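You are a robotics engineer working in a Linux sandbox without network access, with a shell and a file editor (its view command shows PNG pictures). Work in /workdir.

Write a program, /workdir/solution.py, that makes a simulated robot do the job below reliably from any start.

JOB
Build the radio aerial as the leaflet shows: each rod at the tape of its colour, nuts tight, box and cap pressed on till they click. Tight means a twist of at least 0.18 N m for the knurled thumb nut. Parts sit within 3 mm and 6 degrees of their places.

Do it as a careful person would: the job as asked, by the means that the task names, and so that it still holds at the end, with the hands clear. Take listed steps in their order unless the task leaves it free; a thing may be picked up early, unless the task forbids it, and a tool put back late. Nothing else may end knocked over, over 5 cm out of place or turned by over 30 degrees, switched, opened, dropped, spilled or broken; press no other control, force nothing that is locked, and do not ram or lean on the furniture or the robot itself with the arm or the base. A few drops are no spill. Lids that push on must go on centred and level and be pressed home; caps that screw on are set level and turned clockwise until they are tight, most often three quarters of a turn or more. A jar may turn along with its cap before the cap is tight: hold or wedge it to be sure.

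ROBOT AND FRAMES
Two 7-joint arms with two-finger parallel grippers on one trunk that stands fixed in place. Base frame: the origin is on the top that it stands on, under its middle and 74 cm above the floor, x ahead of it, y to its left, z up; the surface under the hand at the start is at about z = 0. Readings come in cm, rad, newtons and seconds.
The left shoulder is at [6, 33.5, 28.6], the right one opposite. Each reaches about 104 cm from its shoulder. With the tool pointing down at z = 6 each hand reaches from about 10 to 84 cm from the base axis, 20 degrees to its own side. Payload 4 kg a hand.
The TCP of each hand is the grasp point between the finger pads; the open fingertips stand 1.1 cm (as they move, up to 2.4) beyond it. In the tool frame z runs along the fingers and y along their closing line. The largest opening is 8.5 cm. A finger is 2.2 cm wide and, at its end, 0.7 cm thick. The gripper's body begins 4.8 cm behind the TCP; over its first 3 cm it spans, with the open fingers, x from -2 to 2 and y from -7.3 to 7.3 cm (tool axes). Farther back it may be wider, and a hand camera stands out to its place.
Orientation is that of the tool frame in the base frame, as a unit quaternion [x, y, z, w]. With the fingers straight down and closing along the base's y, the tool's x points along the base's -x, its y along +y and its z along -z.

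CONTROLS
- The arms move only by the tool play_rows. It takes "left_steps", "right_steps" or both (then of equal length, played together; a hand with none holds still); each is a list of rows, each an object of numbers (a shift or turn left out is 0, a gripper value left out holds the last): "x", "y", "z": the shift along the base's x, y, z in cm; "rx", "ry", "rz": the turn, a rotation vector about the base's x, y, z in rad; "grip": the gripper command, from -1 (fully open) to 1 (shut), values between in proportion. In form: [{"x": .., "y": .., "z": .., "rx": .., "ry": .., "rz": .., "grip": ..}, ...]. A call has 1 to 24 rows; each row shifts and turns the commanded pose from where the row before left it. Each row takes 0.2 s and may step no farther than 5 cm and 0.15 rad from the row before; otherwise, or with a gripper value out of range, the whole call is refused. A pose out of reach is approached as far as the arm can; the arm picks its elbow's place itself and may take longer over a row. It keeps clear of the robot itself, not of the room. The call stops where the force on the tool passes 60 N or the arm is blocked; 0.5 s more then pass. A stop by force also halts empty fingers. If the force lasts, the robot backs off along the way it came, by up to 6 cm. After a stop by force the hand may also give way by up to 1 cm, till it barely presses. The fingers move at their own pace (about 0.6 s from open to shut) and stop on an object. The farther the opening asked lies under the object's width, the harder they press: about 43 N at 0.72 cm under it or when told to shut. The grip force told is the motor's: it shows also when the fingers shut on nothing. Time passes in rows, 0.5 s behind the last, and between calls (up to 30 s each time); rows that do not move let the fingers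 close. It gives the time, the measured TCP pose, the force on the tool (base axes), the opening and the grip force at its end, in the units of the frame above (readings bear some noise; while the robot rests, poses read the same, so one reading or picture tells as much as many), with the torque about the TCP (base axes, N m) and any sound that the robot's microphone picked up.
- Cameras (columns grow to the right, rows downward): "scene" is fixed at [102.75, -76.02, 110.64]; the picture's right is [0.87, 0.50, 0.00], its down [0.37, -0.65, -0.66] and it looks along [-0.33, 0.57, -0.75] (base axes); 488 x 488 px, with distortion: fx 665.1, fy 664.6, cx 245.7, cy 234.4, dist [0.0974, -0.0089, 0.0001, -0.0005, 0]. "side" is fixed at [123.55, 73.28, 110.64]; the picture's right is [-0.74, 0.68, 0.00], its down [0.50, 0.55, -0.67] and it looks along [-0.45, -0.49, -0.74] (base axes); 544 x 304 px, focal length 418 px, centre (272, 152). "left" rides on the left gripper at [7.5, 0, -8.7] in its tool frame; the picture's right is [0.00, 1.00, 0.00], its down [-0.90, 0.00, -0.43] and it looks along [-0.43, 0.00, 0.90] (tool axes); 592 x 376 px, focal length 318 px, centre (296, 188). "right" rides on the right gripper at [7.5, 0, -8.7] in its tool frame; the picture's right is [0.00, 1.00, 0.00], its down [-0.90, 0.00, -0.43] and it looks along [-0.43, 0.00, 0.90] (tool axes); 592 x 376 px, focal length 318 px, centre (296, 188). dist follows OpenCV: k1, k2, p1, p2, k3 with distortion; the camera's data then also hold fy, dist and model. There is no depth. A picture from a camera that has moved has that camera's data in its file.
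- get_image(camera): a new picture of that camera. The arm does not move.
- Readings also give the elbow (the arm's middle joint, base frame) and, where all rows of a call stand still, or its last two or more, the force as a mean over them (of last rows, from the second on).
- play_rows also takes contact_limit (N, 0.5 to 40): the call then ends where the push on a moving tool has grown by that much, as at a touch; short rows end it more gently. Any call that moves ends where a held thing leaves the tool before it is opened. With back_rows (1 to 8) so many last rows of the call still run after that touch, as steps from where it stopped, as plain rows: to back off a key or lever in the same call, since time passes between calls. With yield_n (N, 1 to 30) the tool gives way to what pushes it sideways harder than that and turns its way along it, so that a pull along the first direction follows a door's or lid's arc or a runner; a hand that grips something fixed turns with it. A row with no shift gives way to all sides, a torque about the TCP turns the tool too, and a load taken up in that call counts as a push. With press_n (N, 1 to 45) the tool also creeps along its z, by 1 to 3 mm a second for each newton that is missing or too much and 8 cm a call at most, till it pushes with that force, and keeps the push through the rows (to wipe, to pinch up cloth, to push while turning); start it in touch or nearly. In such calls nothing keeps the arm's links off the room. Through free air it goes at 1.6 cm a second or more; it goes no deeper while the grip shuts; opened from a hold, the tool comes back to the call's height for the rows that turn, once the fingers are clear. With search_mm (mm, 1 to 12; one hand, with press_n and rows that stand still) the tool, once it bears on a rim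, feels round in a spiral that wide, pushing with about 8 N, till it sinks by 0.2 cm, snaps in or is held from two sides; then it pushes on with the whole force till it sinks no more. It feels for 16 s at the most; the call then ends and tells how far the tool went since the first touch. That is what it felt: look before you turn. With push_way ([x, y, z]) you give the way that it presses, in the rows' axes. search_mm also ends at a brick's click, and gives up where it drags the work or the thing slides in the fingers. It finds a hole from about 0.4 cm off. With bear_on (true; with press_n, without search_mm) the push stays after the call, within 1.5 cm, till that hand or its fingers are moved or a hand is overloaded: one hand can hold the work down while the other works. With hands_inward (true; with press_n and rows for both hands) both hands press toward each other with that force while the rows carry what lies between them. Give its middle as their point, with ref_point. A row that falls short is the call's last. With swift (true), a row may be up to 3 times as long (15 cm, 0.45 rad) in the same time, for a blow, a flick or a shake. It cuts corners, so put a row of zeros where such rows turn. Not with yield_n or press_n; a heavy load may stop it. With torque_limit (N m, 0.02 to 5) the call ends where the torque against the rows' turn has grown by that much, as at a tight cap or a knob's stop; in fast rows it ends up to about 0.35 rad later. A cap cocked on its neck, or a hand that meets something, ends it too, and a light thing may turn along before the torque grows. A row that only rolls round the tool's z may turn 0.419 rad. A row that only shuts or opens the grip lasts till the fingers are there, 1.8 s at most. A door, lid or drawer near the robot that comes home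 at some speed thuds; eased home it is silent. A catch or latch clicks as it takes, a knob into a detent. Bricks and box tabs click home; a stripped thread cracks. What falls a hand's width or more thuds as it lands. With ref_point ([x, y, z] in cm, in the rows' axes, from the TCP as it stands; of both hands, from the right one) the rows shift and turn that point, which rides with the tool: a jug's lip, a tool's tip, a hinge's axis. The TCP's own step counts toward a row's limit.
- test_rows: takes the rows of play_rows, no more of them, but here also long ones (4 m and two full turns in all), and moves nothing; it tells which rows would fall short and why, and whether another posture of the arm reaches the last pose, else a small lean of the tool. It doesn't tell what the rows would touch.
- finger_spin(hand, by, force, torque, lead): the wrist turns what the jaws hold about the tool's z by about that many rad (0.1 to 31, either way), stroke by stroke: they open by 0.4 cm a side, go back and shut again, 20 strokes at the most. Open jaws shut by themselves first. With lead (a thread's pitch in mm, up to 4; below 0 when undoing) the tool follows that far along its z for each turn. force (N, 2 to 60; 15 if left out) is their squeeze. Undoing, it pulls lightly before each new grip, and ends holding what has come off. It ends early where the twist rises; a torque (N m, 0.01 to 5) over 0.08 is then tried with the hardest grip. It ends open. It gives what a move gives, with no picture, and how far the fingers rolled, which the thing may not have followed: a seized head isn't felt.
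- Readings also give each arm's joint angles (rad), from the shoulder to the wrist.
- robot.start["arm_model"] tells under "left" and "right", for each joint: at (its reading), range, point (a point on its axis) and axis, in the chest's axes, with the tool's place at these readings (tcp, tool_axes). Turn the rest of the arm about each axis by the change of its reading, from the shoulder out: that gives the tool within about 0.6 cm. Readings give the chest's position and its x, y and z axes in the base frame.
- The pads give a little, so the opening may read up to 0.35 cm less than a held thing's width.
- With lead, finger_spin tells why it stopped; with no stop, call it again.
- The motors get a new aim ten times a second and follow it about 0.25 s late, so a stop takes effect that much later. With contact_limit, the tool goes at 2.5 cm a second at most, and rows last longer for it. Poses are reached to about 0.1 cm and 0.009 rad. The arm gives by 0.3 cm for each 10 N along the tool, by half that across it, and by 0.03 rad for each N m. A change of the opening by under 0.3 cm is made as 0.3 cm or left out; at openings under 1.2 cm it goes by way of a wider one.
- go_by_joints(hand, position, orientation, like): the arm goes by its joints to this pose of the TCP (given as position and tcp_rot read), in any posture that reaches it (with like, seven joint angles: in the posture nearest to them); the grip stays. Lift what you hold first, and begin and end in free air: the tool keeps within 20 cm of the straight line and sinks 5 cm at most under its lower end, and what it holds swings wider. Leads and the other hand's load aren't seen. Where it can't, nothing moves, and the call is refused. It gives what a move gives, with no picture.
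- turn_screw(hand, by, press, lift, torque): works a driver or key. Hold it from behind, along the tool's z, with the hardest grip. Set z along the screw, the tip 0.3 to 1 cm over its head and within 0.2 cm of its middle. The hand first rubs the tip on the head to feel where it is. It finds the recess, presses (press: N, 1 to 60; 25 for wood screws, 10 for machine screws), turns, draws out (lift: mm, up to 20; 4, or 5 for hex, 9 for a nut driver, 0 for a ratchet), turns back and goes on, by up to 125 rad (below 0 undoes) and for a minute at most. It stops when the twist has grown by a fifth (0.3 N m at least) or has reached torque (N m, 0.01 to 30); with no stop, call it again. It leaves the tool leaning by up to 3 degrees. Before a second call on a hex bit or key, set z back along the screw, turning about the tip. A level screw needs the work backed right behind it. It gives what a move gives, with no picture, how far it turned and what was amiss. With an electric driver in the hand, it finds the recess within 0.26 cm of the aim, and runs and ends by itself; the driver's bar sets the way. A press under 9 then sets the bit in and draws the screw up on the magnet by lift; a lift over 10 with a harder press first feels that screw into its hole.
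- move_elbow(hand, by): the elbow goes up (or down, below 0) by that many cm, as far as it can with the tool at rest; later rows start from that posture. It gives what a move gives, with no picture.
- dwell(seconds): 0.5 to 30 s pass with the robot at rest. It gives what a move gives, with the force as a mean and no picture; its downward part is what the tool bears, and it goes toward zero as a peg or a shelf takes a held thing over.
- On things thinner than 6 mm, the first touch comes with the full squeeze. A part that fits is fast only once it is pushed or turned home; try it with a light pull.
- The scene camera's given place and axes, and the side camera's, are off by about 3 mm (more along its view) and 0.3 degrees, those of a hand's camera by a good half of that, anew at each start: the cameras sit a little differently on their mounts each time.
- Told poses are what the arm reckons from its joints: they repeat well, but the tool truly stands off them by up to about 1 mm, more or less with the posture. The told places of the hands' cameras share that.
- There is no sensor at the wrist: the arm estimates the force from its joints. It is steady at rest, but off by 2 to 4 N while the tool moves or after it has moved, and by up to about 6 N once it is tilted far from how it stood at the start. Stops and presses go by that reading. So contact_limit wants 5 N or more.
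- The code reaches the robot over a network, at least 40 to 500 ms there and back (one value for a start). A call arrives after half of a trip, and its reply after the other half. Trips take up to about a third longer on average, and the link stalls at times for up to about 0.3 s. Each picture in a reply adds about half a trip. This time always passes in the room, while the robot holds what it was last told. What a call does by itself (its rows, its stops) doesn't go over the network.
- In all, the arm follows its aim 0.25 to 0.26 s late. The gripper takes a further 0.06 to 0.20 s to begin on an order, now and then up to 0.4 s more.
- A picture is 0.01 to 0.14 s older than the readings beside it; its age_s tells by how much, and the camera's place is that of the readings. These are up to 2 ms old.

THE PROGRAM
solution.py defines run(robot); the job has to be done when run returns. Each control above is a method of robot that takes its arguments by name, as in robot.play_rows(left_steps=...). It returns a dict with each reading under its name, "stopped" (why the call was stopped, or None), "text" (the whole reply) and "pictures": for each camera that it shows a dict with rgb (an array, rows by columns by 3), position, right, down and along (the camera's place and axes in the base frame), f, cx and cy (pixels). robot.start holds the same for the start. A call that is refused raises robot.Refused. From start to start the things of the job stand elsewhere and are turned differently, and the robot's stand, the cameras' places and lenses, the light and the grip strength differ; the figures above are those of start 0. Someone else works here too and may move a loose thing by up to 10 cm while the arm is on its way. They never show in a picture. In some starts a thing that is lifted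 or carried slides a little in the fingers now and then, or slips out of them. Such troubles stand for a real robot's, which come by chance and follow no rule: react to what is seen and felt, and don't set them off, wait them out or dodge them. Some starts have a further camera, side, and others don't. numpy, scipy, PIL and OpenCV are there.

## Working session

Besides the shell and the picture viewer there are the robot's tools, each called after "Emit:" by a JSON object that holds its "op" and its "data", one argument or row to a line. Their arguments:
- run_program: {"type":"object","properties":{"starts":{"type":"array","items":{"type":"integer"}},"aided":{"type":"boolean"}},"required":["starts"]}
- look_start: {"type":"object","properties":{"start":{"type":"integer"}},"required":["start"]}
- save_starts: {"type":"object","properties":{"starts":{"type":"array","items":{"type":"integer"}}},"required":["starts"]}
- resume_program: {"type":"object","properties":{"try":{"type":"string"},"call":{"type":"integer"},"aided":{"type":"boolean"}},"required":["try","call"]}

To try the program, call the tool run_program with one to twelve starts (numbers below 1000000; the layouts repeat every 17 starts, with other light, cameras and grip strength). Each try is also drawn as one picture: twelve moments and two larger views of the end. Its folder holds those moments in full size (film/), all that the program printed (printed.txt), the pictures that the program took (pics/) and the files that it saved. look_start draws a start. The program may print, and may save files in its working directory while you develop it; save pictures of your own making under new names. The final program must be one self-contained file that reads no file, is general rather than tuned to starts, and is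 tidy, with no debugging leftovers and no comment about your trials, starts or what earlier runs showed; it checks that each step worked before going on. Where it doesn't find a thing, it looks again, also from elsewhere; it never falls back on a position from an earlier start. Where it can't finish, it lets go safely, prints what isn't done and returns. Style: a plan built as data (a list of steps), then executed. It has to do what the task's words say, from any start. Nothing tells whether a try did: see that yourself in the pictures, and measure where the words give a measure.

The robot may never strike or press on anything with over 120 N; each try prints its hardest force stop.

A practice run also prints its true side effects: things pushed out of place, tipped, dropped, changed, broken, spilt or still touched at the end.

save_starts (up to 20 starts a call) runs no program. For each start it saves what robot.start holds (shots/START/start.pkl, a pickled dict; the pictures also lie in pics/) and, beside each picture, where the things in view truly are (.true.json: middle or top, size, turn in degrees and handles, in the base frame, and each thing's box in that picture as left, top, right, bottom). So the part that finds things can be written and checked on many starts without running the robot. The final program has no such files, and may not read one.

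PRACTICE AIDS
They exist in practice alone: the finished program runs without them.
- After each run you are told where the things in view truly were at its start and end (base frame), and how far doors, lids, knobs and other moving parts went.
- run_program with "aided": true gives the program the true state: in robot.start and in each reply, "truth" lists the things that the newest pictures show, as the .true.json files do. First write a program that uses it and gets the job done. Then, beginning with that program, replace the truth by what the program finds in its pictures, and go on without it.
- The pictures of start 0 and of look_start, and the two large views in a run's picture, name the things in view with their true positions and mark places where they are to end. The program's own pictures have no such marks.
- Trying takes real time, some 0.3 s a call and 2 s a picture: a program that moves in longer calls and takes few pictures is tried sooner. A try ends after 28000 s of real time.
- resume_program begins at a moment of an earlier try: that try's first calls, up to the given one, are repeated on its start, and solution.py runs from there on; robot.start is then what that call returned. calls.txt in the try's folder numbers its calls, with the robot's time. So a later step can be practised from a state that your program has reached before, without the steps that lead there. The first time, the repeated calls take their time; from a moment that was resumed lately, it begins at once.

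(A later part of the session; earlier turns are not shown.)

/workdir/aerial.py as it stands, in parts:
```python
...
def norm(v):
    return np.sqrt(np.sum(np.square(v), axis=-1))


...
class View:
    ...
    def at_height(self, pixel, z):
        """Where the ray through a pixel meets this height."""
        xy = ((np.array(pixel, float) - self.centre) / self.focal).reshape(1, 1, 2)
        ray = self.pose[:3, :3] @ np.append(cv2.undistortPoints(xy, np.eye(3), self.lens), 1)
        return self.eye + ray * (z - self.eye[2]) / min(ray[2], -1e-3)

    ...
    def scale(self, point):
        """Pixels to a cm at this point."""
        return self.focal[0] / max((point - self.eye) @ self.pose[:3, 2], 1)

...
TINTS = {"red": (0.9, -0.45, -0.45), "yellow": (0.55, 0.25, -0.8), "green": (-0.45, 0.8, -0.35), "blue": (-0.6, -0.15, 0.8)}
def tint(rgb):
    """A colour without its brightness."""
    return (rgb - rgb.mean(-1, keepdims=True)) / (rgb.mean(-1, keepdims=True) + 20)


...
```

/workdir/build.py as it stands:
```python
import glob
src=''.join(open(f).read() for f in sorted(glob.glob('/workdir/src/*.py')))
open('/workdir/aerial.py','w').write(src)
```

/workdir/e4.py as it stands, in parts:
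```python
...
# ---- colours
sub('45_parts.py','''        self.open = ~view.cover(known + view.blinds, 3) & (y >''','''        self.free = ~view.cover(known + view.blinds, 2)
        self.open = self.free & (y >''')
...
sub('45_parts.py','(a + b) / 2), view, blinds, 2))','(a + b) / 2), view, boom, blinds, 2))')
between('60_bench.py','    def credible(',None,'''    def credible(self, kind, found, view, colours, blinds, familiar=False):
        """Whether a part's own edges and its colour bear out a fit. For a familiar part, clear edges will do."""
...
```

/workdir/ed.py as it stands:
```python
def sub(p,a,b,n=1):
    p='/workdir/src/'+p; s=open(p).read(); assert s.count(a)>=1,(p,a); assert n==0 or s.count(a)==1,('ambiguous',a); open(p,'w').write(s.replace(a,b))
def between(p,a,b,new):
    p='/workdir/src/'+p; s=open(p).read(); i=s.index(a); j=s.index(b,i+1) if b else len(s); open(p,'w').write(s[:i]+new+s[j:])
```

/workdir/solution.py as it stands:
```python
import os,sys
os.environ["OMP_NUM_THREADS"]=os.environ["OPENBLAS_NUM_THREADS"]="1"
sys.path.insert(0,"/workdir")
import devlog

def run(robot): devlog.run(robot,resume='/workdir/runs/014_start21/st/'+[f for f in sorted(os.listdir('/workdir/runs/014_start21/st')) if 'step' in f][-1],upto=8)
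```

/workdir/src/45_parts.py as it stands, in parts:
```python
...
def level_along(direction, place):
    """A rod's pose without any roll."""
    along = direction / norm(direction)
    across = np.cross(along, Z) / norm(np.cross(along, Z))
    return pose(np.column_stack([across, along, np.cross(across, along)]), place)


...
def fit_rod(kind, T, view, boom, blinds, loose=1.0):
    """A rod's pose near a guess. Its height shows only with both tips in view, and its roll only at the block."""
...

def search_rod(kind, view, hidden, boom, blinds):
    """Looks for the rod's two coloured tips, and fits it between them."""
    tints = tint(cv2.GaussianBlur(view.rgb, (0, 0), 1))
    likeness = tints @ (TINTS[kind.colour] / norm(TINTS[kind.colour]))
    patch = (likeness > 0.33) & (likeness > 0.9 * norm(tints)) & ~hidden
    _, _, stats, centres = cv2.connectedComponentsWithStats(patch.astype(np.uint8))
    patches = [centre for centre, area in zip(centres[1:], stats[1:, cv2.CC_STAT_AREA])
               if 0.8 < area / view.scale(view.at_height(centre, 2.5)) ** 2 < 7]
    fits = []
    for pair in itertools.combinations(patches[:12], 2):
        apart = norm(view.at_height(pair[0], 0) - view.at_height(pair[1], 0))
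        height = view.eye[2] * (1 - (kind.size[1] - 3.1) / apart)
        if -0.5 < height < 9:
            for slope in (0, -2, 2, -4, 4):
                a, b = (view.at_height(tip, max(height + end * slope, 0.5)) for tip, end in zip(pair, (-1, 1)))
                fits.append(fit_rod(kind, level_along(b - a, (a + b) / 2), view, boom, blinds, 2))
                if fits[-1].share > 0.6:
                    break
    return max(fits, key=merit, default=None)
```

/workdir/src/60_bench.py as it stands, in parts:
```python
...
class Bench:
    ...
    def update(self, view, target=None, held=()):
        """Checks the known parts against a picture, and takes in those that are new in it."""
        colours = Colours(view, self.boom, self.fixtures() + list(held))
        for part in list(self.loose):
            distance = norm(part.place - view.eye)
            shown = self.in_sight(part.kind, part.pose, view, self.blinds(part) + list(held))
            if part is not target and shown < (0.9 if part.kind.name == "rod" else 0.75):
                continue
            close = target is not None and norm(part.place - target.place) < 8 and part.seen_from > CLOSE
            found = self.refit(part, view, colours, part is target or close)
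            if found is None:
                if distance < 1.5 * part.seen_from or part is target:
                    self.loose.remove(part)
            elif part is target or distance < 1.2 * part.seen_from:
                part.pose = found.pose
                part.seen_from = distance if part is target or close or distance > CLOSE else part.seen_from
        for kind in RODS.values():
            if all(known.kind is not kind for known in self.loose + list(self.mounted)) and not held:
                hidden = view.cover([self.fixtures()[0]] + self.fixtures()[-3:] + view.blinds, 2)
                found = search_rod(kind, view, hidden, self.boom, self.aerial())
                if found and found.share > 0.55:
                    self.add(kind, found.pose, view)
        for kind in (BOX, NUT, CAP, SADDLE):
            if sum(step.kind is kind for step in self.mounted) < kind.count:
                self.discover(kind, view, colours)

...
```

```bash
cd /workdir && cat src/80_job.py
```

```text
# ---------------------------------------------------------------- the job

@dataclass(frozen=True, eq=False)
class Step:
    """One part goes down on a post of the aerial."""
    name: str
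    kind: Kind
    seat: tuple             # its middle once it is in place: along the boom, and up
    rise: float             # how far above the seat it meets the post's top
    short: float            # how far above the seat it is let go
    finish: str = "check"   # what is done with it there: "check", "screw" or "snap"

    @property
    def pose(self):
        return shift(self.seat[0], 0, self.seat[1])


def make_plan(tapes):
    """The leaflet's steps; the tapes' colours tell which stud each rod belongs on."""
    studs = dict(zip(tapes, STUDS))
    return ([Step(f"saddle at the {colour} tape", SADDLE, (u, 4.8), 3.6, 0.1) for colour, u in studs.items()]
            + [Step(f"{colour} rod", RODS[colour], (studs[colour], 5.81), 2.85, 0.38) for colour in ("red", "yellow", "green", "blue")]
            + [Step(f"thumb nut on the {colour} rod", NUT, (u, 7.05), 1.75, 0.55, "screw") for colour, u in studs.items()]
            + [Step("feed box", BOX, (PIN, 6.23), 0.8, 0.1, "snap"), Step("weather cap", CAP, (PIN, 8.3), 1.4, 0.1, "snap")])


TRIES = 16                  # for each step
CARRY = 2.8                 # how high a part is lifted to be carried
TIGHT = 0.32                # N m
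NUDGES = [(0, 0), (0, 0), (0.13, 0), (-0.13, 0), (0, 0.12), (0, -0.12), (0.25, 0), (-0.25, 0)]
SURVEY = [((32, 0), (8, 16)), ((2, 6), (22, 14)), ((-32, -3), (15, 16)), ((-32, 24), (15, 12)), ((-8, -9), (14, 10))]


class Builder:
    """Carries out the steps, and looks and tries again where one doesn't work."""

    def __init__(self, robot):
        self.robot = robot
        readings = dict(robot.start)
        self.arms = [Arm(robot, name, readings) for name in ("left", "right")]
        self.active = self.arms[0]
        self.bench = None

    # ---- getting about

    def park(self, arm):
        if norm(arm.tool[:3, 3] - arm.parking()[:3, 3]) > 3:
            self.travel(arm, arm.parking())
        if arm.contorted:
            arm.straighten()

    def use(self, arm):
        """Gets the other arm out of this one's way."""
        for other in self.arms:
            if other is not arm:
                self.park(other)
        self.active = arm or self.active

    def travel(self, arm, T):
        way = clear_way(self.bench, arm, arm.stance(T), low=arm.held is not None)
        if way is None:
            raise Trouble(f"there is no clear way for the {arm.name} hand")
        arm.follow(way, 3.0 if arm.held else 4.5)

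    def can_go(self, arm, poses):
        way = clear_way(self.bench, arm, arm.stance(poses[0]))
        return way is not None and arm.can_follow(way + [arm.stance(T) for T in poses[1:]])

    def look_at(self, points, distance, liked=None, variety=0):
        for arm, T in itertools.islice(outlooks(self.bench, self.arms, liked or self.active, points, distance, variety), 12):
            self.use(arm)
            if self.can_go(arm, [T]):
                self.travel(arm, T)
                arm.set_opening(WIDEST if distance > 30 else max(arm.opening, 6.0))
                return arm.look()
        raise Trouble("no hand gets a view of the place")

    # ---- finding things

    def fixed_views(self):
        names = [name for name in self.robot.start["pictures"] if name not in ("left", "right")]
        return [View(self.robot.get_image(camera=name)["pictures"][name]) for name in names]

    def find_bench(self):
        """Finds the board, the leaflet and the parts, and gives the tapes' colours."""
        fixed = [View(picture) for name, picture in self.robot.start["pictures"].items() if name not in ("left", "right")]
        views = fixed + [arm.view for arm in self.arms]
        boom = find_board(views)
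        for attempt in range(3):
            if boom is None:
                for arm in self.arms:
                    here, there = arm.now(), arm.stance(shift(4 * attempt, -12 * arm.side * attempt, 3) @ arm.parking())
                    arm.follow([np.array([*here[:2], max(here[2], there[2]), *here[3:]]), there], 4.5)
                fixed = self.fixed_views()
                views = fixed + [arm.look() for arm in self.arms]
                boom = find_board(views)
        if boom is None:
            raise Trouble("the board with the boom is not to be seen")
        self.bench = Bench(boom, find_leaflet(boom, views))
        for arm in self.arms:
            here = arm.now()
            arm.follow([arm.drawn_in(np.array([*here[:2], max(here[2], 34), *here[3:]]))], 4.5)
        self.use(None)
        fixed = self.fixed_views()
        for variety in range(3):
            views = fixed + [self.view_of(region, 42 - 4 * variety, variety) for region in SURVEY]
            self.bench.boom = refit_boom(self.bench.boom, views[len(fixed):], self.bench.aerial()[1:]).pose
            self.bench.leaflet = find_leaflet(self.bench.boom, views)
            for view in views[len(fixed):]:
                self.bench.update(view)
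            tapes = tape_colours(self.bench.boom, views[len(fixed):])
            if tapes:
                return tapes
        raise Trouble("the tapes' colours are not clear")

    def view_of(self, region, distance, variety):
        (x, y), (half_x, half_y) = region
        points = apply(self.bench.boom, grid(x + np.linspace(-half_x, half_x, 5), y + np.linspace(-half_y, half_y, 5), 2).reshape(-1, 3))
        return self.look_at(points, distance, variety=variety)

    def candidates(self, kind):
        """The loose parts of a kind: least troublesome first, then those that the aerial will hem in, then by the way to the rack."""
        def order(part):
            x, y, _ = apply(inverse(self.bench.boom), part.place)
            return part.failures // 2, min(np.hypot(x - u, y) for u in STUDS) > 7, x
        return sorted((part for part in self.bench.loose if part.kind is kind), key=order)

    def find(self, kind, last_seen):
        """A loose part of this kind; if none is known, it is looked for, first where it was last."""
        regions = [(apply(inverse(self.bench.boom), last_seen)[:2], (13, 13))] if last_seen is not None else []
        for variety, region in itertools.product(range(4), regions + SURVEY):
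            if not self.candidates(kind):
                self.bench.update(self.view_of(region, 42 - 3.5 * variety, variety))
        if not self.candidates(kind):
            raise LookupError(f"no loose {kind.name} is to be seen")
        return self.candidates(kind)[0]

    def inspect(self, part, seat):
        """Looks at a part from close by, with the hand that is likely to take it."""
        liked = max(self.arms, key=lambda arm: (arm.reaches(at(DOWN, part.place + 4 * Z), -7), arm.reaches(at(DOWN, seat[:3, 3] + 7 * Z)),
                                                arm is self.active))
        points, distance = part.place + grid((-3, 0, 3), (-3, 0, 3)).reshape(-1, 3), 21
        if part.kind.name == "rod":
            points, distance = np.vstack([points[::2]] + 3 * [tips(part.kind, part.pose)]), 24
        self.bench.update(self.look_at(points, distance, liked, part.failures), part)
        if part not in self.bench.loose:
            raise Trouble(f"the {part.kind.name} is not where it was")

    # ---- taking and setting down

    def choose(self, planner, moves):
        """The first of the moves that the arm can make."""
        for move in moves:
            pick, put = planner.part.pose @ move.grasp, move.goal @ move.grasp
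            self.use(move.arm)
            if self.can_go(move.arm, [backed_off(pick, STAND_OFF), pick, shift(z=4) @ pick, shift(z=5) @ put, put]):
                return move
            planner.refusals[move.arm, move.final] += 1
        return None

    def pick(self, part, move):
        arm, planned = move.arm, part.pose
        arm.set_opening(move.opening)
        self.travel(arm, backed_off(part.pose @ move.grasp, STAND_OFF))
        view = arm.look()
        found = self.bench.refit(part, view, Colours(view, self.bench.boom, self.bench.fixtures()), True)
        if found is None:
            self.bench.update(view, part)
            raise Trouble(f"the {part.kind.name} is not where it was")
        part.pose = min((found.pose @ twin for twin in part.kind.twins(72)), key=lambda T: norm(rotvec(T @ inverse(planned))))
        T = part.pose @ move.grasp
        beside, above = self.bench.room(make_hand(round(move.opening, 1)), T, self.bench.cloud(part))
        if norm(part.place - planned[:3, 3]) > 1.2 or norm(rotvec(part.pose @ inverse(planned))) > 0.3 or beside < 0:
            raise Trouble(f"the {part.kind.name} lies otherwise than it seemed")
        T = shift(z=max(0.15 - above, 0)) @ T
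        arm.glide(backed_off(T, STAND_OFF - 0.5))
        if arm.creep(T, 0.45) > 0.35:
            raise Trouble(f"the fingers met something on their way to the {part.kind.name}")
        arm.set_opening(move.width - SQUEEZE)
        if not arm.grips or arm.opening > move.width + 0.25:
            arm.set_opening(max(move.opening, arm.opening + 0.8))
            raise Trouble(f"the fingers did not close on the {part.kind.name} as they should")
        miss = apply(inverse(arm.tool), (part.pose @ move.grasp)[:3, 3])
        arm.held, arm.grasp = part, move.grasp @ shift(-miss[0], 0, -miss[2])
        self.bench.loose.remove(part)
        arm.glide(shift(z=CARRY) @ arm.tool, 1.2)

    def check_grasp(self, arm, view):
        """Measures how the part sits in the fingers. Gives it as a blind for other things."""
        shape, expected = arm.held.kind.shape, view.tool @ inverse(arm.grasp)
        as_taken = fit(shape, expected, [view], (0.3, 0.02, 0.008, 0.003, 0.006, 0.003), reaches=(6, 4, 3, 2, 2), axes=view.tool)
        starts = [as_taken.pose]
        if as_taken.share < 0.6:
            starts += [at(turn(pitch * view.tool[:3, 1]) @ expected, expected[:3, 3] + view.tool[:3, :3] @ (x, 0, z))
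                       for x in (-0.5, 0, 0.5) for z in (-0.4, 0, 0.4, 0.8) for pitch in (-0.25, 0, 0.25)]
        slid = max((fit(shape, T, [view], (0.5, 0.02, 0.3, 0.005, 0.2, 0.005), reaches=(5, 4, 3, 2, 2), axes=view.tool) for T in starts), key=merit)
        differs = norm(slid.pose[:3, 3] - as_taken.pose[:3, 3]) > 0.25 or angle(slid.pose[:3, 2], as_taken.pose[:3, 2]) > 0.08
        found = slid if differs and slid.share > max(as_taken.share + 0.15, 0.55) else as_taken
        if found.share > 0.35:
            arm.grasp = inverse(found.pose) @ view.tool
        return [(shape, view.tool @ inverse(arm.grasp))]

    def let_go(self, arm, gap=1.0):
        """Opens the fingers and draws them back. Gives the part, at the pose where it was let go."""
        part, arm.held = arm.held, None
        part.pose = arm.tool @ inverse(arm.grasp)
        arm.set_opening(arm.opening + gap)
        return part

    def put_down(self, arm, goal):
        self.travel(arm, shift(z=CARRY) @ goal @ arm.grasp)
        view = arm.look()
        self.bench.update(view, held=self.check_grasp(arm, view))
        if self.bench.room(arm.held.kind.shape, goal, self.bench.cloud(fixed=False))[0] < 0.8:
            raise Trouble("the place to set the part down is taken")
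        arm.glide(shift(z=1.5) @ goal @ arm.grasp)
        arm.creep(shift(z=-0.25) @ goal @ arm.grasp, 0.2)
        part = self.let_go(arm)
        part.pose, part.seen_from = at(goal, (*part.place[:2], goal[2, 3])), 21
        self.bench.loose.append(part)
        arm.glide(backed_off(arm.tool, STAND_OFF))

    # ---- mounting

    def seat(self, step, near):
        """The part's pose on its seat, turned as nearly as may be like the pose near."""
        T = self.bench.boom @ step.pose
        for below, local in self.bench.mounted.items():
            if step.kind.name == "rod" and below.kind is SADDLE and below.seat[0] == step.seat[0]:
                T = at(self.bench.boom @ local, T[:3, 3])
        if step.kind.round:
            return at(turn(swing(near[:3, 2], T[:3, 2])) @ near, T[:3, 3])
        return min((T @ twin for twin in step.kind.twins()), key=lambda T: norm(rotvec(T @ inverse(near))))

    def thread_on(self, arm, step, goal):
        """Lowers the held part over its post. At a touch it backs off, measures again and tries a little to the side."""
        height = step.rise + 1.3
        self.travel(arm, shift(z=height) @ self.seat(step, goal) @ arm.grasp)
        for nudge in NUDGES:
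            view = arm.look()
            if not self.bench.track_boom(view, self.check_grasp(arm, view)):
                raise Trouble("the boom is not where it was")
            seated = self.seat(step, goal) @ arm.grasp
            seated = shift(*(seated[:3, :2] @ nudge * (1, 1, 0))) @ seated
            above = lambda: arm.tool[2, 3] - seated[2, 3]
            for level in (height - 0.3, height - 0.7, height - 1.0):
                if level > step.rise + 0.2 or level == height - 0.3:
                    arm.creep(shift(z=level) @ seated, 0.2)
            if above() > step.rise - 0.4:
                arm.creep(shift(z=max(step.rise - 0.5, step.short)) @ seated, 0.1)
            for _ in range(3):
                before = above()
                if step.short + 0.15 < before < step.rise - 0.3:
                    arm.creep(shift(z=step.short) @ seated, 0.2)
                if above() > before - 0.15:
                    break
            if above() < step.short + 0.22:
                return
            height = above() + 1.0
            arm.glide(shift(z=1.0) @ arm.tool, 0.5)
        raise Trouble(f"the {step.kind.name} does not go on")

    def measure_seated(self, arm, step, expected):
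        """Looks at a part on its post, and gives its pose in the boom's frame, or None if it isn't there."""
        view = arm.look()
        self.bench.track_boom(view)
        seat, blinds = self.seat(step, expected), self.bench.aerial(without=step)
        fits = [fit(step.kind.shape, shift(z=z) @ seat, [view], (0.03, 0.03, 0.5, 0.01, 0.01, 0.06), blinds, (4, 3, 2, 2))
                for z in (0, 0.3, 0.6, 0.9)]
        found = max(fits, key=merit)
        return inverse(self.bench.boom) @ found.pose if found.share > 0.4 else None

    def go_over(self, place, opening, twist):
        """Brings a hand, pointing straight down, to this place. Gives the arm."""
        for arm in sorted(self.arms, key=lambda arm: arm is not self.active):
            stances = [arm.stance(at(turn(a * Z) @ DOWN, place)) for a in np.arange(12) * np.pi / 6]
            middle = np.mean([stance[6] for stance in stances])
            for stance in sorted(stances, key=lambda stance: abs(stance[6] - arm.now()[6] - twist)):
                T = tool_at(stance)
                if abs(stance[6] - middle) < 1.7 and arm.reaches(T):
                    self.use(arm)
                    arm.set_opening(opening)
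                    if self.can_go(arm, [T]):
                        self.travel(arm, T)
                        return arm
        raise Trouble("no hand gets over the place")

    def look_over(self, step, opening):
        """Brings a hand over a mounted part and measures it. Gives the arm, and the part's pose in the boom's frame."""
        expected = self.bench.boom @ self.bench.mounted[step]
        for twist in (0, 1.2, -1.2):
            arm = self.go_over(expected[:3, 3] + (step.kind.size[2] / 2 + 6) * Z, opening, twist)
            local = self.measure_seated(arm, step, expected)
            if local is not None:
                return arm, local
        del self.bench.mounted[step]
        raise Trouble(f"the {step.kind.name} is not on its post")

    def screw(self, step):
        """Runs the nut down and tightens it."""
        arm, local = self.look_over(step, 4.0)
        grip = (NUT.hold - NUT.depths[0] + fingertip(NUT.size[0])) * Z
        T = at(turn(swing(arm.tool[:3, 2], -Z)) @ arm.tool, apply(self.bench.boom, (step.seat[0], 0, local[2, 3])) + grip)
        for level in (1.5, 0.4, 0):
            arm.creep(shift(z=level) @ T, 0.4)
        for _ in range(5):
            stopped = arm.call("finger_spin", hand=arm.name, by=31.0, torque=TIGHT, lead=1.0)
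            if stopped:
                break
        arm.set_opening(4.0)
        arm.glide(shift(z=4.5) @ arm.tool)
        if "twist" not in (stopped or "") or self.look_over(step, 4.0)[1][2, 3] > step.seat[1] + 0.25:
            raise Trouble("the nut does not tighten")

    def press(self, arm, forces, further=0):
        """Presses down with growing force, and at last so many small steps further, till a click is heard."""
        down = [0, 0, -1]
        for force in forces:
            if not arm.clicked:
                arm.play([{}] * 6, press_n=force, push_way=down)
        if further and not arm.clicked:
            arm.play([{"z": -0.1}] * further)
        arm.play([{}] * 7, press_n=5, push_way=down)

    def snap(self, step):
        """Presses a part home with the shut fingertips."""
        if self.active.clicked:
            return
        arm, _ = self.look_over(step, 4.0)
        top = apply(self.bench.boom, (step.seat[0], 0, step.kind.shape.bounds[1][2] + step.seat[1]))
        T = at(turn(swing(arm.tool[:3, 2], -Z)) @ arm.tool, top + fingertip(0) * Z)
        arm.set_opening(0)
        arm.glide(shift(z=2) @ T)
        arm.creep(T, 0.2)
        self.press(arm, (25, 35, 45), further=5)
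        arm.glide(shift(z=3.5) @ arm.tool)
        if not arm.clicked:
            raise Trouble(f"the {step.kind.name} does not click")

    def check(self, step):
        """Makes sure that a part has sunk down to its seat."""
        local = self.measure_seated(self.active, step, self.bench.boom @ self.bench.mounted[step])
        if local is None or local[2, 3] > step.seat[1] + 0.3:
            _, local = self.look_over(step, 4.0)
        if local[2, 3] > step.seat[1] + 0.3:
            del self.bench.mounted[step]
            self.bench.loose.append(Part(step.kind, self.bench.boom @ local, 21))
            raise Trouble(f"the {step.kind.name} does not sit as it should")
        self.bench.mounted[step] = at(flattened(step.kind, local), step.pose[:3, 3])

    def mount(self, arm, step, goal):
        """Sets the held part on its post, and presses it if it snaps on."""
        self.thread_on(arm, step, goal)
        if step.finish == "snap":
            arm.set_opening(0)
            self.press(arm, (14, 20, 26))
        part = self.let_go(arm)
        self.bench.mounted[step] = inverse(self.bench.boom) @ self.seat(step, part.pose)
        arm.glide(backed_off(arm.tool, 4.5))

    # ---- a whole step

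    def advance(self, part, step):
        """Makes one move: the part to its seat or to a better place, or a neighbour out of its way."""
        seat = shift(z=step.short) @ self.bench.boom @ step.pose
        self.inspect(part, seat)
        planner = Planner(self.bench, self.arms, self.active, part)
        move = self.choose(planner, planner.first_moves(seat))
        others = [other for other in self.bench.loose if other is not part and norm(other.place - part.place) < 9]
        if move is None and others and part.failures:
            part = min(others, key=lambda other: norm(other.place - part.place))
            self.inspect(part, part.pose)
            planner = Planner(self.bench, self.arms, self.active, part)
            move = self.choose(planner, planner.moves_aside())
        if move is None:
            raise Trouble(f"no hand can take the {part.kind.name}")
        self.pick(part, move)
        if move.final:
            self.mount(move.arm, step, move.goal)
        else:
            self.put_down(move.arm, move.goal)

    def recover(self):
        """Gets the working hand free, and sets down what it holds."""
        arm = self.active
        if arm.tool[2, 3] < 12.5:
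            arm.glide(tool_at(arm.drawn_in(arm.near(shift(z=min(5, 13 - arm.tool[2, 3])) @ arm.tool))), 1.2)
        if arm.held:
            planner = Planner(self.bench, [arm], arm, arm.held)
            for goal in itertools.islice(planner.resting_places(arm), 12):
                if self.can_go(arm, [shift(z=5) @ goal @ arm.grasp, goal @ arm.grasp]):
                    return self.put_down(arm, goal)
            raise Trouble(f"there is no place to set the {arm.held.kind.name} down")
        if arm.contorted:
            self.park(arm)

    def do(self, step):
        part, last_seen, trouble = None, None, None
        for arm in self.arms:
            arm.clicked = False
        for _ in range(TRIES):
            try:
                if trouble:
                    self.recover()
                if step in self.bench.mounted:
                    return getattr(self, step.finish)(step)
                if trouble or part not in self.bench.loose:
                    part = self.find(step.kind, last_seen)
                trouble = None
                self.advance(part, step)
            except (Trouble, self.robot.Refused) as error:
                trouble = error
                if part is not None:
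                    part.failures, part.seen_from = part.failures + 1, CLOSE + 1
                    last_seen = part.place if part in self.bench.loose else self.active.tool[:3, 3]
        raise LookupError(str(trouble))

    def withdraw(self):
        """Sets down what is held and takes both hands clear of the aerial."""
        for act in (self.recover, lambda: self.use(None)):
            try:
                act()
            except (Trouble, self.robot.Refused) as error:
                print(f"While withdrawing: {error}.")


def run(robot):
    builder = Builder(robot)
    try:
        plan = make_plan(builder.find_bench())
    except (Trouble, robot.Refused) as error:
        print(f"Nothing is done: {error}.")
        return
    for index, step in enumerate(plan):
        try:
            builder.do(step)
        except LookupError as error:
            print(f"Not done ({error}): " + ", ".join(left.name for left in plan[index:]) + ".")
            break
    else:
        print("The aerial is built.")
    builder.withdraw()
```

```bash
cd /workdir && cat devlog.py v5.py dsx.py st.py ed.py L F
```

```text
"""Development wrapper: logs what the program does, saves its state, and restores it for resumed tries."""
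import os,sys,time,pickle,io,traceback,json
import numpy as np, cv2
cv2.setNumThreads(1)
import aerial as A
from aerial import *
np.set_printoptions(precision=2,suppress=True,linewidth=200)
KINDS={'saddle':SADDLE,'nut':NUT,'box':BOX,'cap':CAP,**RODS}
KN={id(v):k for k,v in KINDS.items()}
class P(pickle.Pickler):
    def persistent_id(s,o):
        if isinstance(o,Kind): return KN[id(o)]
class U(pickle.Unpickler):
    def persistent_load(s,k): return KINDS[k]
def dump(o,f): P(open(f,'wb')).dump(o)
def undump(f): return U(open(f,'rb')).load()
G=type('G',(),{})(); G.n=0; G.t=0; G.truth=[]; G.log=None; G.b=None; G.plan=None; G.pic=None
def log(*a):
    if G.log: print(f'{G.n:4d} {G.t:6.1f}',*a,file=G.log,flush=True)
class Proxy:
    def __init__(s,r): s.r=r; s.start=r.start; s.Refused=r.Refused
    def __getattr__(s,name):
        def f(**k):
            G.n+=1
            try: rep=getattr(s.r,name)(**k)
            except s.Refused as e: log('   REFUSED',name,e); raise
            G.t=rep.get('time',G.t)
            if name=='get_image':
                G.truth=rep.get('truth',[]); G.pic=(k['camera'],rep['pictures'][k['camera']])
                if G.b and G.b.bench: save(f'st/{G.n:04d}_look.pkl',G.pic)
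            elif name=='test_rows':
                if 'fall short' in rep['text']: log('   . test_rows',rep['text'][:250].replace('\n',' '))
            else:
                h=k.get('hand') or ('left' if 'left_steps' in k else 'right'); rows=k.get(h+'_steps',[])
                o={a:b for a,b in k.items() if 'steps' not in a and a!='hand'}
                log('   .',name[:6],h[0],len(rows),o or '','p',np.array(rep[h+'_position']),'F',rep[h+'_contact_force'],'w',rep[h+'_gripper_width'],'g',rep[h+'_gripper_force'],'q7',rep[h+'_joint angles'][6],('STOP '+rep['stopped']) if rep['stopped'] else '',('HEARD '+str(rep['heard'])) if rep.get('heard') else '')
                if name=='finger_spin': log('   .',[l for l in rep['text'].split('\n') if not l.startswith(('hardest','stops so','time','left','right','chest'))])
            return rep
        return f
def save(f,pic=None,**k):
    b=G.b
    if pic: pic=(pic[0],{**pic[1],'rgb':cv2.imencode('.png',np.asarray(pic[1]['rgb']))[1]})
    dump(dict(bench=b.bench,plan=G.plan,n=G.n,active=b.active.name,pic=pic,truth=G.truth,readings={k:v for k,v in b.arms[0].readings.items() if k!='pictures'},
              arms=[{k:v for k,v in vars(a).items() if k not in('robot','readings','view')} for a in b.arms],**k),f)
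def desc(kind,T):
    s=f'{KN[id(kind)]} {T[:3,3]} yaw {np.degrees(np.arctan2(T[1,0],T[0,0])):.0f} tilt {np.degrees(tilt(T)):.0f}'
    c=[t for t in G.truth if (KN[id(kind)]+'-' if kind.name=='rod' else kind.name) in t['name']]
    if c:
        t=min(c,key=lambda t:norm(t['centre']-T[:3,3])); s+=f"  (err {T[:3,3]-t['centre']} true yaw {t['yaw']} tilt {t['tilt']})"
    return s
def bdesc(T):
    s=f'boom {T[:3,3]} yaw {np.degrees(np.arctan2(T[1,0],T[0,0])):.2f}'
    for t in G.truth:
        if 'boom' in t['name']: s+=f" true {t['centre']} {t['yaw']} {t['tilt']}"
    return s
def wrap_(cls,name,before=None,after=None):
    if not hasattr(cls,name): return
    f=getattr(cls,name)
    def g(*a,**k):
        if before: before(*a,**k)
        r=f(*a,**k)
        if after: after(r,*a,**k)
        return r
    setattr(cls,name,g)
def tinit(s,m):
    Exception.__init__(s,m); fr=sys._getframe(1); log('TROUBLE',m,'@',fr.f_code.co_name,'<',fr.f_back.f_code.co_name,'<',fr.f_back.f_back.f_code.co_name)
Trouble.__init__=tinit
old={}
def upd0(s,*a,**k): old.clear(); old.update({p:p.pose for p in s.loose})
def upd1(r,s,*a,**k):
    for p in old:
        if p not in s.loose: log('  - gone',desc(p.kind,p.pose))
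    for p in s.loose:
        if p not in old: log('  + new',desc(p.kind,p.pose))
        elif norm(p.place-old[p][:3,3])>0.5 or norm(rotvec(p.pose@inverse(old[p])))>0.3: log('  ~ moved',desc(p.kind,p.pose))
def pick0(s,part,m):
    log('pick',m.arm.name,'final' if m.final else f'to {m.goal[:3,3]}',desc(part.kind,part.pose),f'lean {np.degrees(tilt(part.pose@m.grasp@DOWN)):.0f}/{np.degrees(tilt(m.goal@m.grasp@DOWN)):.0f} open {m.opening:.1f} width {m.width}')
def grasp0(s,arm,view): G.g=arm.grasp
def grasp1(r,s,arm,view):
    d=inverse(arm.grasp)@G.g; log('  grasp moved',(inverse(arm.grasp)-inverse(G.g))[:3,3],np.degrees(rotvec(inverse(arm.grasp)@G.g)),desc(arm.held.kind,view.tool@inverse(arm.grasp)))
def do0(s,step):
    log('==== STEP',step.name,f'cpu {time.process_time():.0f}'); save(f'st/{G.n:04d}_step.pkl',step=G.plan.index(step))
def install():
    wrap_(Bench,'update',upd0,upd1)
    wrap_(Bench,'refit',None,lambda r,s,part,view,col,thorough: thorough and log('  refit',desc(part.kind,r.pose) if r else f'{part.kind.name} None',f'share {r.share:.2f}' if r else ''))
    wrap_(Bench,'track_boom',None,lambda r,s,*a,**k: log('  track',r,bdesc(s.boom)))
    wrap_(Builder,'pick',pick0)
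    wrap_(Builder,'check_grasp',grasp0,grasp1)
    wrap_(Builder,'measure_seated',None,lambda r,s,arm,step,e: log('  seated',None if r is None else f'local {r[:3,3]} '+desc(step.kind,s.bench.boom@r)))
    wrap_(Builder,'find_bench',None,lambda r,s: log('bench',r,bdesc(s.bench.boom),'leaflet',s.bench.leaflet[:3,3]))
    wrap_(Builder,'do',do0)
    for n in('recover','put_down','thread_on','screw','snap','withdraw','view_of'): wrap_(Builder,n,lambda *a,n=n,**k: log(' >',n))
    mp=A.make_plan
    def make_plan(t): G.plan=mp(t); return G.plan if G.upto is None else G.plan[:G.upto]
    A.make_plan=make_plan
    init=Builder.__init__
    def binit(s,robot): init(s,robot); G.b=s; log('calibration',[a.camera_error[:3,3] for a in s.arms])
    Builder.__init__=binit
def run(robot,resume=None,upto=None,then=None):
    os.makedirs('st',exist_ok=True); G.log=open('log.txt','w'); G.upto=upto; install(); robot=Proxy(robot)
    try:
        if resume is None: A.run(robot)
        else:
            st=undump(resume); G.n=st['n']; G.plan=st['plan']; n=resume.split('_start')[1].split('/')[0]
            now=robot.start; robot.start=pickle.load(open(os.path.dirname(resume)+'/start.pkl','rb')); pickle.dump(robot.start,open('st/start.pkl','wb'))
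            b=Builder(robot); b.bench=st['bench']; b.arms[0].readings.update(st['readings'])
            for a,v in zip(b.arms,st['arms']): vars(a).update(v)
            b.active=[a for a in b.arms if a.name==st['active']][0]
            if then: then(b,st)
            else:
                for step in G.plan[st['step']:upto]: b.do(step)
                b.withdraw()
    except BaseException:
        log('CRASH',traceback.format_exc()); print(traceback.format_exc()[-600:])
    finally:
        if resume is None: pickle.dump(robot.start,open('st/start.pkl','wb'))
        log('END',f'cpu {time.process_time():.0f}')
from dsx import *
for run,s in runs(13,14):
    P=purposes(run,s); later=[k for k in P if k>22][0]; bench=state(run,s,later)[0].bench
    n=[k for k in P if k>=7 and undump(f'runs/{run:03d}_start{s}/st/{k:04d}_look.pkl')['pic'][0] in('left','right')][0]
    b,arm,view=state(run,s,n); out=[]
    tints=tint(cv2.GaussianBlur(view.rgb,(0,0),1))
    for c,k in RODS.items():
        t=truth_of(k)[0]; T=bench.boom@shift(apply(inverse(bench.boom),t['centre'])[0],0,2.57)
        uv=view.project(apply(T,[(0,e*(k.size[1]/2-1.5),0) for e in(-1,1)])); tt=sample(tints,uv[:,None])[:,0]; lk=tt@(TINTS[c]/norm(TINTS[c]))
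        hidden=view.cover([bench.fixtures()[0]]+bench.fixtures()[-3:]+view.blinds,2)
        f=search_rod(k,view,hidden,bench.boom,bench.aerial())
        out.append(f"{c[0]} {lk.min():.2f}/{(lk/norm(tt)).min():.2f} "+(f"{f.share:.2f}" if f else 'NONE'))
    print(s,n,' | '.join(out))
"""Index of saved looks."""
from st import *
import re
def runs(*nums): return [(int(d[5:8]),int(d.split('start')[1])) for n in nums for d in sorted(glob.glob(f'runs/{n:03d}_start*'))]
def looks(run,s): return [int(os.path.basename(f)[:4]) for f in sorted(glob.glob(f'runs/{run:03d}_start{s}/st/*_look.pkl'))]
def loglines(run,s):
    d={}
    for l in open(f'runs/{run:03d}_start{s}/log.txt'):
        m=re.match(r' *(\d+) +[\d.]+ (.*)',l)
        if m: d.setdefault(int(m[1]),[]).append(m[2].strip())
    return d
def purposes(run,s):
    L=loglines(run,s); out={}; inpick=False
    for n in sorted(L):
        for l in L[n]:
            if l.startswith('pick '): inpick=l
            elif l.startswith('refit') and n not in out: out[n]=('pick' if inpick else 'inspect',inpick or l); inpick=False
            elif l.startswith('grasp moved'): out[n]=('grasp',l)
            elif l.startswith('seated'): out[n]=('seated',l)
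            elif l.startswith('TROUBLE'): inpick=False
    return {n:out.get(n,('survey','')) for n in looks(run,s)}
def truth_of(kind):
    return [t for t in G.truth if (KN[id(kind)]+'-' if kind.name=='rod' else kind.name) in t['name']]
from devlog import *
import glob
from vt import overlay
from ds import sheet
class NoRobot: pass
def state(run,start,n):
    d=f'/workdir/runs/{run:03d}_start{start}/st'
    f=[f for f in sorted(glob.glob(d+'/*_look.pkl')) if int(os.path.basename(f)[:4])<=n][-1]
    st=undump(f); name,pic=st['pic']; pic['rgb']=cv2.imdecode(pic['rgb'],1); G.truth=st['truth']
    b=Builder.__new__(Builder); b.robot=None; b.bench=st['bench']; b.arms=[]
    for v in st['arms']:
        a=Arm.__new__(Arm); vars(a).update(v); a.readings=st['readings']; a.robot=None; b.arms.append(a)
        if a.name==name: arm=a; view=a.take(pic)
    for a in b.arms: a.view=view
    b.active=[a for a in b.arms if a.name==st['active']][0]; b.plan=st['plan']
    return b,arm,view
def near(b,xy): return min(b.bench.loose,key=lambda p:norm(p.place[:2]-xy))
def sub(p,a,b,n=1):
    p='/workdir/src/'+p; s=open(p).read(); assert s.count(a)>=1,(p,a); assert n==0 or s.count(a)==1,('ambiguous',a); open(p,'w').write(s.replace(a,b))
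def between(p,a,b,new):
    p='/workdir/src/'+p; s=open(p).read(); i=s.index(a); j=s.index(b,i+1) if b else len(s); open(p,'w').write(s[:i]+new+s[j:])
#!/bin/bash
# L run start [from to] : log without the call lines ; with -c all lines
f=/workdir/runs/$(printf %03d $1)_start$2/log.txt
if [ "$5" = c ]; then awk -v a=${3:-0} -v b=${4:-99999} '$1>=a&&$1<=b' $f | cut -c1-230; else awk -v a=${3:-0} -v b=${4:-99999} '$1>=a&&$1<=b' $f | grep -v '    \. ' | cut -c1-200; fi
#!/bin/bash
/workdir/L "$@" c | sed "s/, 'push_way': \[0, 0, -1\]//; s/play_r //; s/{'contact_limit': 6.0}/cl/; s/ q7 [-0-9.]*//; s/the force on the tool changed by as much as was asked/touch/; s/(err/(/; s/true yaw//; s/  */ /g" | cut -c1-${W:-140}
```

```bash
cd /workdir && cat > /tmp/e.py <<'EOF'
from ed import *
between('45_parts.py','def search_rod(',None,'''def search_rod(kind, view, hidden, boom, blinds):
    """Looks for the rod's two coloured tips, first for vivid and then for paler ones, and fits it between them."""
    tints = tint(cv2.GaussianBlur(view.rgb, (0, 0), 1))
    likeness = tints @ (TINTS[kind.colour] / norm(TINTS[kind.colour]))
    fits = []
    for least in (0.33, 0.23, 0.16):
        patch = (likeness > least) & (likeness > 0.85 * norm(tints)) & ~hidden
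        _, _, stats, centres = cv2.connectedComponentsWithStats(patch.astype(np.uint8))
        patches = [centre for centre, area in zip(centres[1:], stats[1:, cv2.CC_STAT_AREA])
                   if 0.8 < area / view.scale(view.at_height(centre, 2.5)) ** 2 < 7]
        for pair in itertools.combinations(patches[:12], 2):
            apart = norm(view.at_height(pair[0], 0) - view.at_height(pair[1], 0))
            height = view.eye[2] * (1 - (kind.size[1] - 3.1) / apart)
            for slope in (0, -2, 2, -4, 4) if -0.5 < height < 9 else ():
                a, b = (view.at_height(tip, max(height + end * slope, 0.5)) for tip, end in zip(pair, (-1, 1)))
                fits.append(fit_rod(kind, level_along(b - a, (a + b) / 2), view, boom, blinds, 2))
                if fits[-1].share > 0.6:
                    break
        if any(found.share > 0.5 for found in fits):
            break
    return max(fits, key=merit, default=None)
''')
sub('60_bench.py','if found and found.share > 0.55:','if found and found.share > 0.5:')
EOF
PYTHONPATH=. python3 /tmp/e.py && python3 build.py && time python3 v5.py
```

```text
0 9 r 0.64/1.00 0.88 | y 0.33/0.99 0.83 | g 0.30/0.98 0.81 | b 0.37/1.00 0.80
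1 9 r 0.68/1.00 0.82 | y 0.63/1.00 0.82 | g 0.37/0.99 0.83 | b 0.50/1.00 0.72
10 9 r 0.66/1.00 0.82 | y 0.43/1.00 0.80 | g 0.36/0.99 0.79 | b 0.40/1.00 0.77
3 9 r 0.62/0.99 0.84 | y 0.39/0.98 0.88 | g 0.37/0.99 0.70 | b 0.44/1.00 0.79
19 7 r 0.73/0.99 0.87 | y 0.64/1.00 0.77 | g 0.40/0.98 0.88 | b 0.46/1.00 0.80
21 9 r 0.69/1.00 0.81 | y 0.51/1.00 0.73 | g 0.34/0.98 0.72 | b 0.36/1.00 0.71
22 9 r 0.58/0.99 0.84 | y 0.41/0.98 0.88 | g 0.38/0.99 0.69 | b 0.45/1.00 0.80
23 8 r 0.74/0.99 0.90 | y 0.42/0.99 0.83 | g 0.34/0.92 0.90 | b 0.37/1.00 0.80
24 8 r 0.49/0.99 0.77 | y 0.32/0.98 0.79 | g 0.34/0.95 0.71 | b 0.33/1.00 0.73
25 8 r 0.77/1.00 0.93 | y 0.69/1.00 0.82 | g 0.38/0.98 0.86 | b 0.47/1.00 0.81
26 10 r 0.45/0.98 0.68 | y 0.51/0.98 0.54 | g 0.24/0.89 0.59 | b 0.32/1.00 0.67
28 9 r 0.77/1.00 0.83 | y 0.36/0.98 0.82 | g 0.39/0.98 0.86 | b 0.45/1.00 0.76
29 10 r 0.77/1.00 0.88 | y 0.56/1.00 0.80 | g 0.39/0.96 0.86 | b 0.40/1.00 0.74
30 7 r 0.72/1.00 0.85 | y 0.56/1.00 0.83 | g 0.37/0.99 0.90 | b 0.45/1.00 0.81
31 9 r 0.72/1.00 0.83 | y 0.70/1.00 0.71 | g 0.41/0.99 0.77 | b 0.48/1.00 0.67
33 9 r 0.73/1.00 0.86 | y 0.58/1.00 0.81 | g 0.38/0.98 0.83 | b 0.47/1.00 0.83
real	1m5.617s
user	1m5.222s
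sys	0m0.264s
```

```bash
cd /workdir && cp aerial.py solution.py
```

```text
(no output)
```

Emit:
{"op": "run_program", "data": {
  "starts": [34,35]
}}

```text
start 34: the program crashed; ended at 65 s after 33 calls; force stops 0; side effects: ae saddle1 is still touched; picture: runs/016_start34/film.png
truly, at the start (base frame, cm): rod saddle middle [72.6, -8.0, 2.0], turned -23.0 degrees; red-tipped rod middle [58.0, 43.0, 2.6], turned 90.0 degrees; rod saddle middle [59.2, -35.3, 1.6], turned -174.0 degrees; yellow-tipped rod middle [58.0, 33.4, 2.6], turned 90.0 degrees; rod saddle middle [73.6, -21.3, 2.0], turned 15.0 degrees; green-tipped rod middle [58.0, 47.8, 2.6], turned 90.0 degrees; rod saddle middle [45.1, 5.9, 2.0], turned -22.0 degrees; blue-tipped rod middle [58.0, 38.2, 2.6], turned 90.0 degrees; knurled thumb nut middle [66.8, -23.4, 1.6], turned 2.0 degrees; knurled thumb nut middle [57.6, -24.3, 1.6], turned 46.0 degrees; knurled thumb nut middle [52.2, -25.2, 1.6], turned -89.0 degrees; knurled thumb nut middle [30.8, -21.2, 0.7], turned -47.0 degrees; feed box middle [53.0, -31.5, 3.4], turned 90.0 degrees; weather cap middle [60.3, -30.0, 1.9], turned -145.0 degrees; aerial leaflet middle [31.1, 15.6, 13.3], turned 89.0 degrees; aerial boom middle [58.0, 8.0, 5.3], turned 90.0 degrees
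truly, at the end (base frame, cm): rod saddle middle [72.6, -8.0, 2.0], turned -23.0 degrees; red-tipped rod middle [58.0, 43.0, 2.6], turned 90.0 degrees; rod saddle middle [59.2, -35.3, 4.4], turned -174.0 degrees; yellow-tipped rod middle [58.0, 33.4, 2.6], turned 90.0 degrees; rod saddle middle [73.6, -21.3, 2.0], turned 15.0 degrees; green-tipped rod middle [58.0, 47.8, 2.6], turned 90.0 degrees; rod saddle middle [45.1, 5.9, 2.0], turned -22.0 degrees; blue-tipped rod middle [58.0, 38.2, 2.6], turned 90.0 degrees; knurled thumb nut middle [66.8, -23.4, 1.6], turned 2.0 degrees; knurled thumb nut middle [57.6, -24.3, 1.6], turned 46.0 degrees; knurled thumb nut middle [52.2, -25.2, 1.6], turned -89.0 degrees; knurled thumb nut middle [30.8, -21.2, 0.7], turned -47.0 degrees; feed box middle [53.0, -31.5, 3.4], turned 90.0 degrees; weather cap middle [60.3, -30.0, 1.9], turned -145.0 degrees; jar of marmalade middle [9.0, 55.0, 17.0], turned -10.0 degrees; aerial boom middle [58.0, 8.0, 5.3], turned 90.0 degrees
Traceback (most recent call last):
  File "solution.py", line 1854, in run
    builder.do(step)
    ~~~~~~~~~~^^^^^^
  File "solution.py", line 1828, in do
    self.advance(part, step)
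    ~~~~~~~~~~~~^^^^^^^^^^^^
  File "solution.py", line 1797, in advance
    self.mount(move.arm, step, move.goal)
    ~~~~~~~~~~^^^^^^^^^^^^^^^^^^^^^^^^^^^
  File "solution.py", line 1771, in mount
    self.thread_on(arm, step, goal)
    ~~~~~~~~~~~~~~^^^^^^^^^^^^^^^^^
  File "solution.py", line 1656, in thread_on
    self.travel(arm, shift(z=height) @ self.seat(step, goal) @ arm.grasp)
    ~~~~~~~~~~~^^^^^^^^^^^^^^^^^^^^^^^^^^^^^^^^^^^^^^^^^^^^^^^^^^^^^^^^^^
  File "solution.py", line 1478, in travel
    way = clear_way(self.bench, arm, arm.stance(T), low=arm.held is not None)
  File "solution.py", line 1391, in clear_way
    for way in itertools.chain([low_way(start, goal, bench.boom, is_clear)] if low else [], ways(arm, goal, bench.boom)):
                                ~~~~~~~^^^^^^^^^^^^^^^^^^^^^^^^^^^^^^^^^^^
  File "solution.py", line 1362, in low_way
    corners = [start] + [np.array([*apply(boom, (x, -8, 0))[:2], *start[2:]])] * (y < -10) + [goal]
                        ~~~~~~~~~~~~~~~~~~~~~~~~~~~~~~~~~~~~~~~~~~~~~~~~~~~~~~~^~~~~~~~~~~
TypeError: can't multiply sequence by non-int of type 'numpy.bool'

start 35: the program crashed; ended at 83 s after 34 calls; force stops 0; side effects: ae saddle2 is still touched; picture: runs/016_start35/film.png
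truly, at the start (base frame, cm): rod saddle middle [39.8, -29.5, 2.0], turned 28.0 degrees; red-tipped rod middle [78.5, 17.7, 2.6], turned 45.0 degrees; rod saddle middle [40.9, -11.5, 2.0], turned 174.0 degrees; yellow-tipped rod middle [71.7, 10.9, 2.6], turned 45.0 degrees; rod saddle middle [35.0, -43.6, 2.0], turned 26.0 degrees; green-tipped rod middle [81.9, 21.1, 2.6], turned 45.0 degrees; rod saddle middle [21.4, -15.8, 1.6], turned 16.0 degrees; blue-tipped rod middle [75.1, 14.3, 2.6], turned 45.0 degrees; knurled thumb nut middle [44.8, -26.9, 1.6], turned -4.0 degrees; knurled thumb nut middle [33.4, -35.7, 1.6], turned 162.0 degrees; knurled thumb nut middle [33.7, -27.6, 1.6], turned -15.0 degrees; knurled thumb nut middle [18.7, -20.4, 1.6], turned 160.0 degrees; feed box middle [24.2, -36.1, 2.7], turned -147.0 degrees; weather cap middle [29.3, -38.5, 1.9], turned 45.0 degrees; aerial boom middle [53.7, -7.1, 5.3], turned 45.0 degrees; aerial board middle [53.7, -7.1, 2.1], turned 45.0 degrees
truly, at the end (base frame, cm): rod saddle middle [39.8, -29.5, 2.0], turned 28.0 degrees; red-tipped rod middle [78.5, 17.7, 2.6], turned 45.0 degrees; rod saddle middle [40.9, -11.5, 2.0], turned 174.0 degrees; yellow-tipped rod middle [71.7, 10.9, 2.6], turned 45.0 degrees; rod saddle middle [35.0, -43.6, 4.9], turned 26.0 degrees; green-tipped rod middle [81.9, 21.1, 2.6], turned 45.0 degrees; rod saddle middle [21.4, -15.8, 1.6], turned 16.0 degrees; blue-tipped rod middle [75.1, 14.3, 2.6], turned 45.0 degrees; knurled thumb nut middle [44.8, -26.9, 1.6], turned -4.0 degrees; knurled thumb nut middle [33.4, -35.7, 1.6], turned 161.0 degrees; knurled thumb nut middle [33.7, -27.6, 1.6], turned -15.0 degrees; knurled thumb nut middle [18.7, -20.4, 1.6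], turned 160.0 degrees; feed box middle [24.2, -36.1, 2.7], turned -147.0 degrees; weather cap middle [29.3, -38.5, 1.9], turned 45.0 degrees; jar of marmalade middle [52.3, 60.8, 17.0], turned -55.0 degrees; jar of rosella jam middle [45.3, 67.9, 17.0], turned -55.0 degrees
Traceback (most recent call last):
  File "solution.py", line 1854, in run
    builder.do(step)
    ~~~~~~~~~~^^^^^^
  File "solution.py", line 1828, in do
    self.advance(part, step)
    ~~~~~~~~~~~~^^^^^^^^^^^^
  File "solution.py", line 1797, in advance
    self.mount(move.arm, step, move.goal)
    ~~~~~~~~~~^^^^^^^^^^^^^^^^^^^^^^^^^^^
  File "solution.py", line 1771, in mount
    self.thread_on(arm, step, goal)
    ~~~~~~~~~~~~~~^^^^^^^^^^^^^^^^^
  File "solution.py", line 1656, in thread_on
    self.travel(arm, shift(z=height) @ self.seat(step, goal) @ arm.grasp)
    ~~~~~~~~~~~^^^^^^^^^^^^^^^^^^^^^^^^^^^^^^^^^^^^^^^^^^^^^^^^^^^^^^^^^^
  File "solution.py", line 1478, in travel
    way = clear_way(self.bench, arm, arm.stance(T), low=arm.held is not None)
  File "solution.py", line 1391, in clear_way
    for way in itertools.chain([low_way(start, goal, bench.boom, is_clear)] if low else [], ways(arm, goal, bench.boom)):
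                                ~~~~~~~^^^^^^^^^^^^^^^^^^^^^^^^^^^^^^^^^^^
  File "solution.py", line 1362, in low_way
    corners = [start] + [np.array([*apply(boom, (x, -8, 0))[:2], *start[2:]])] * (y < -10) + [goal]
                        ~~~~~~~~~~~~~~~~~~~~~~~~~~~~~~~~~~~~~~~~~~~~~~~~~~~~~~~^~~~~~~~~~~
TypeError: can't multiply sequence by non-int of type 'numpy.bool'
```

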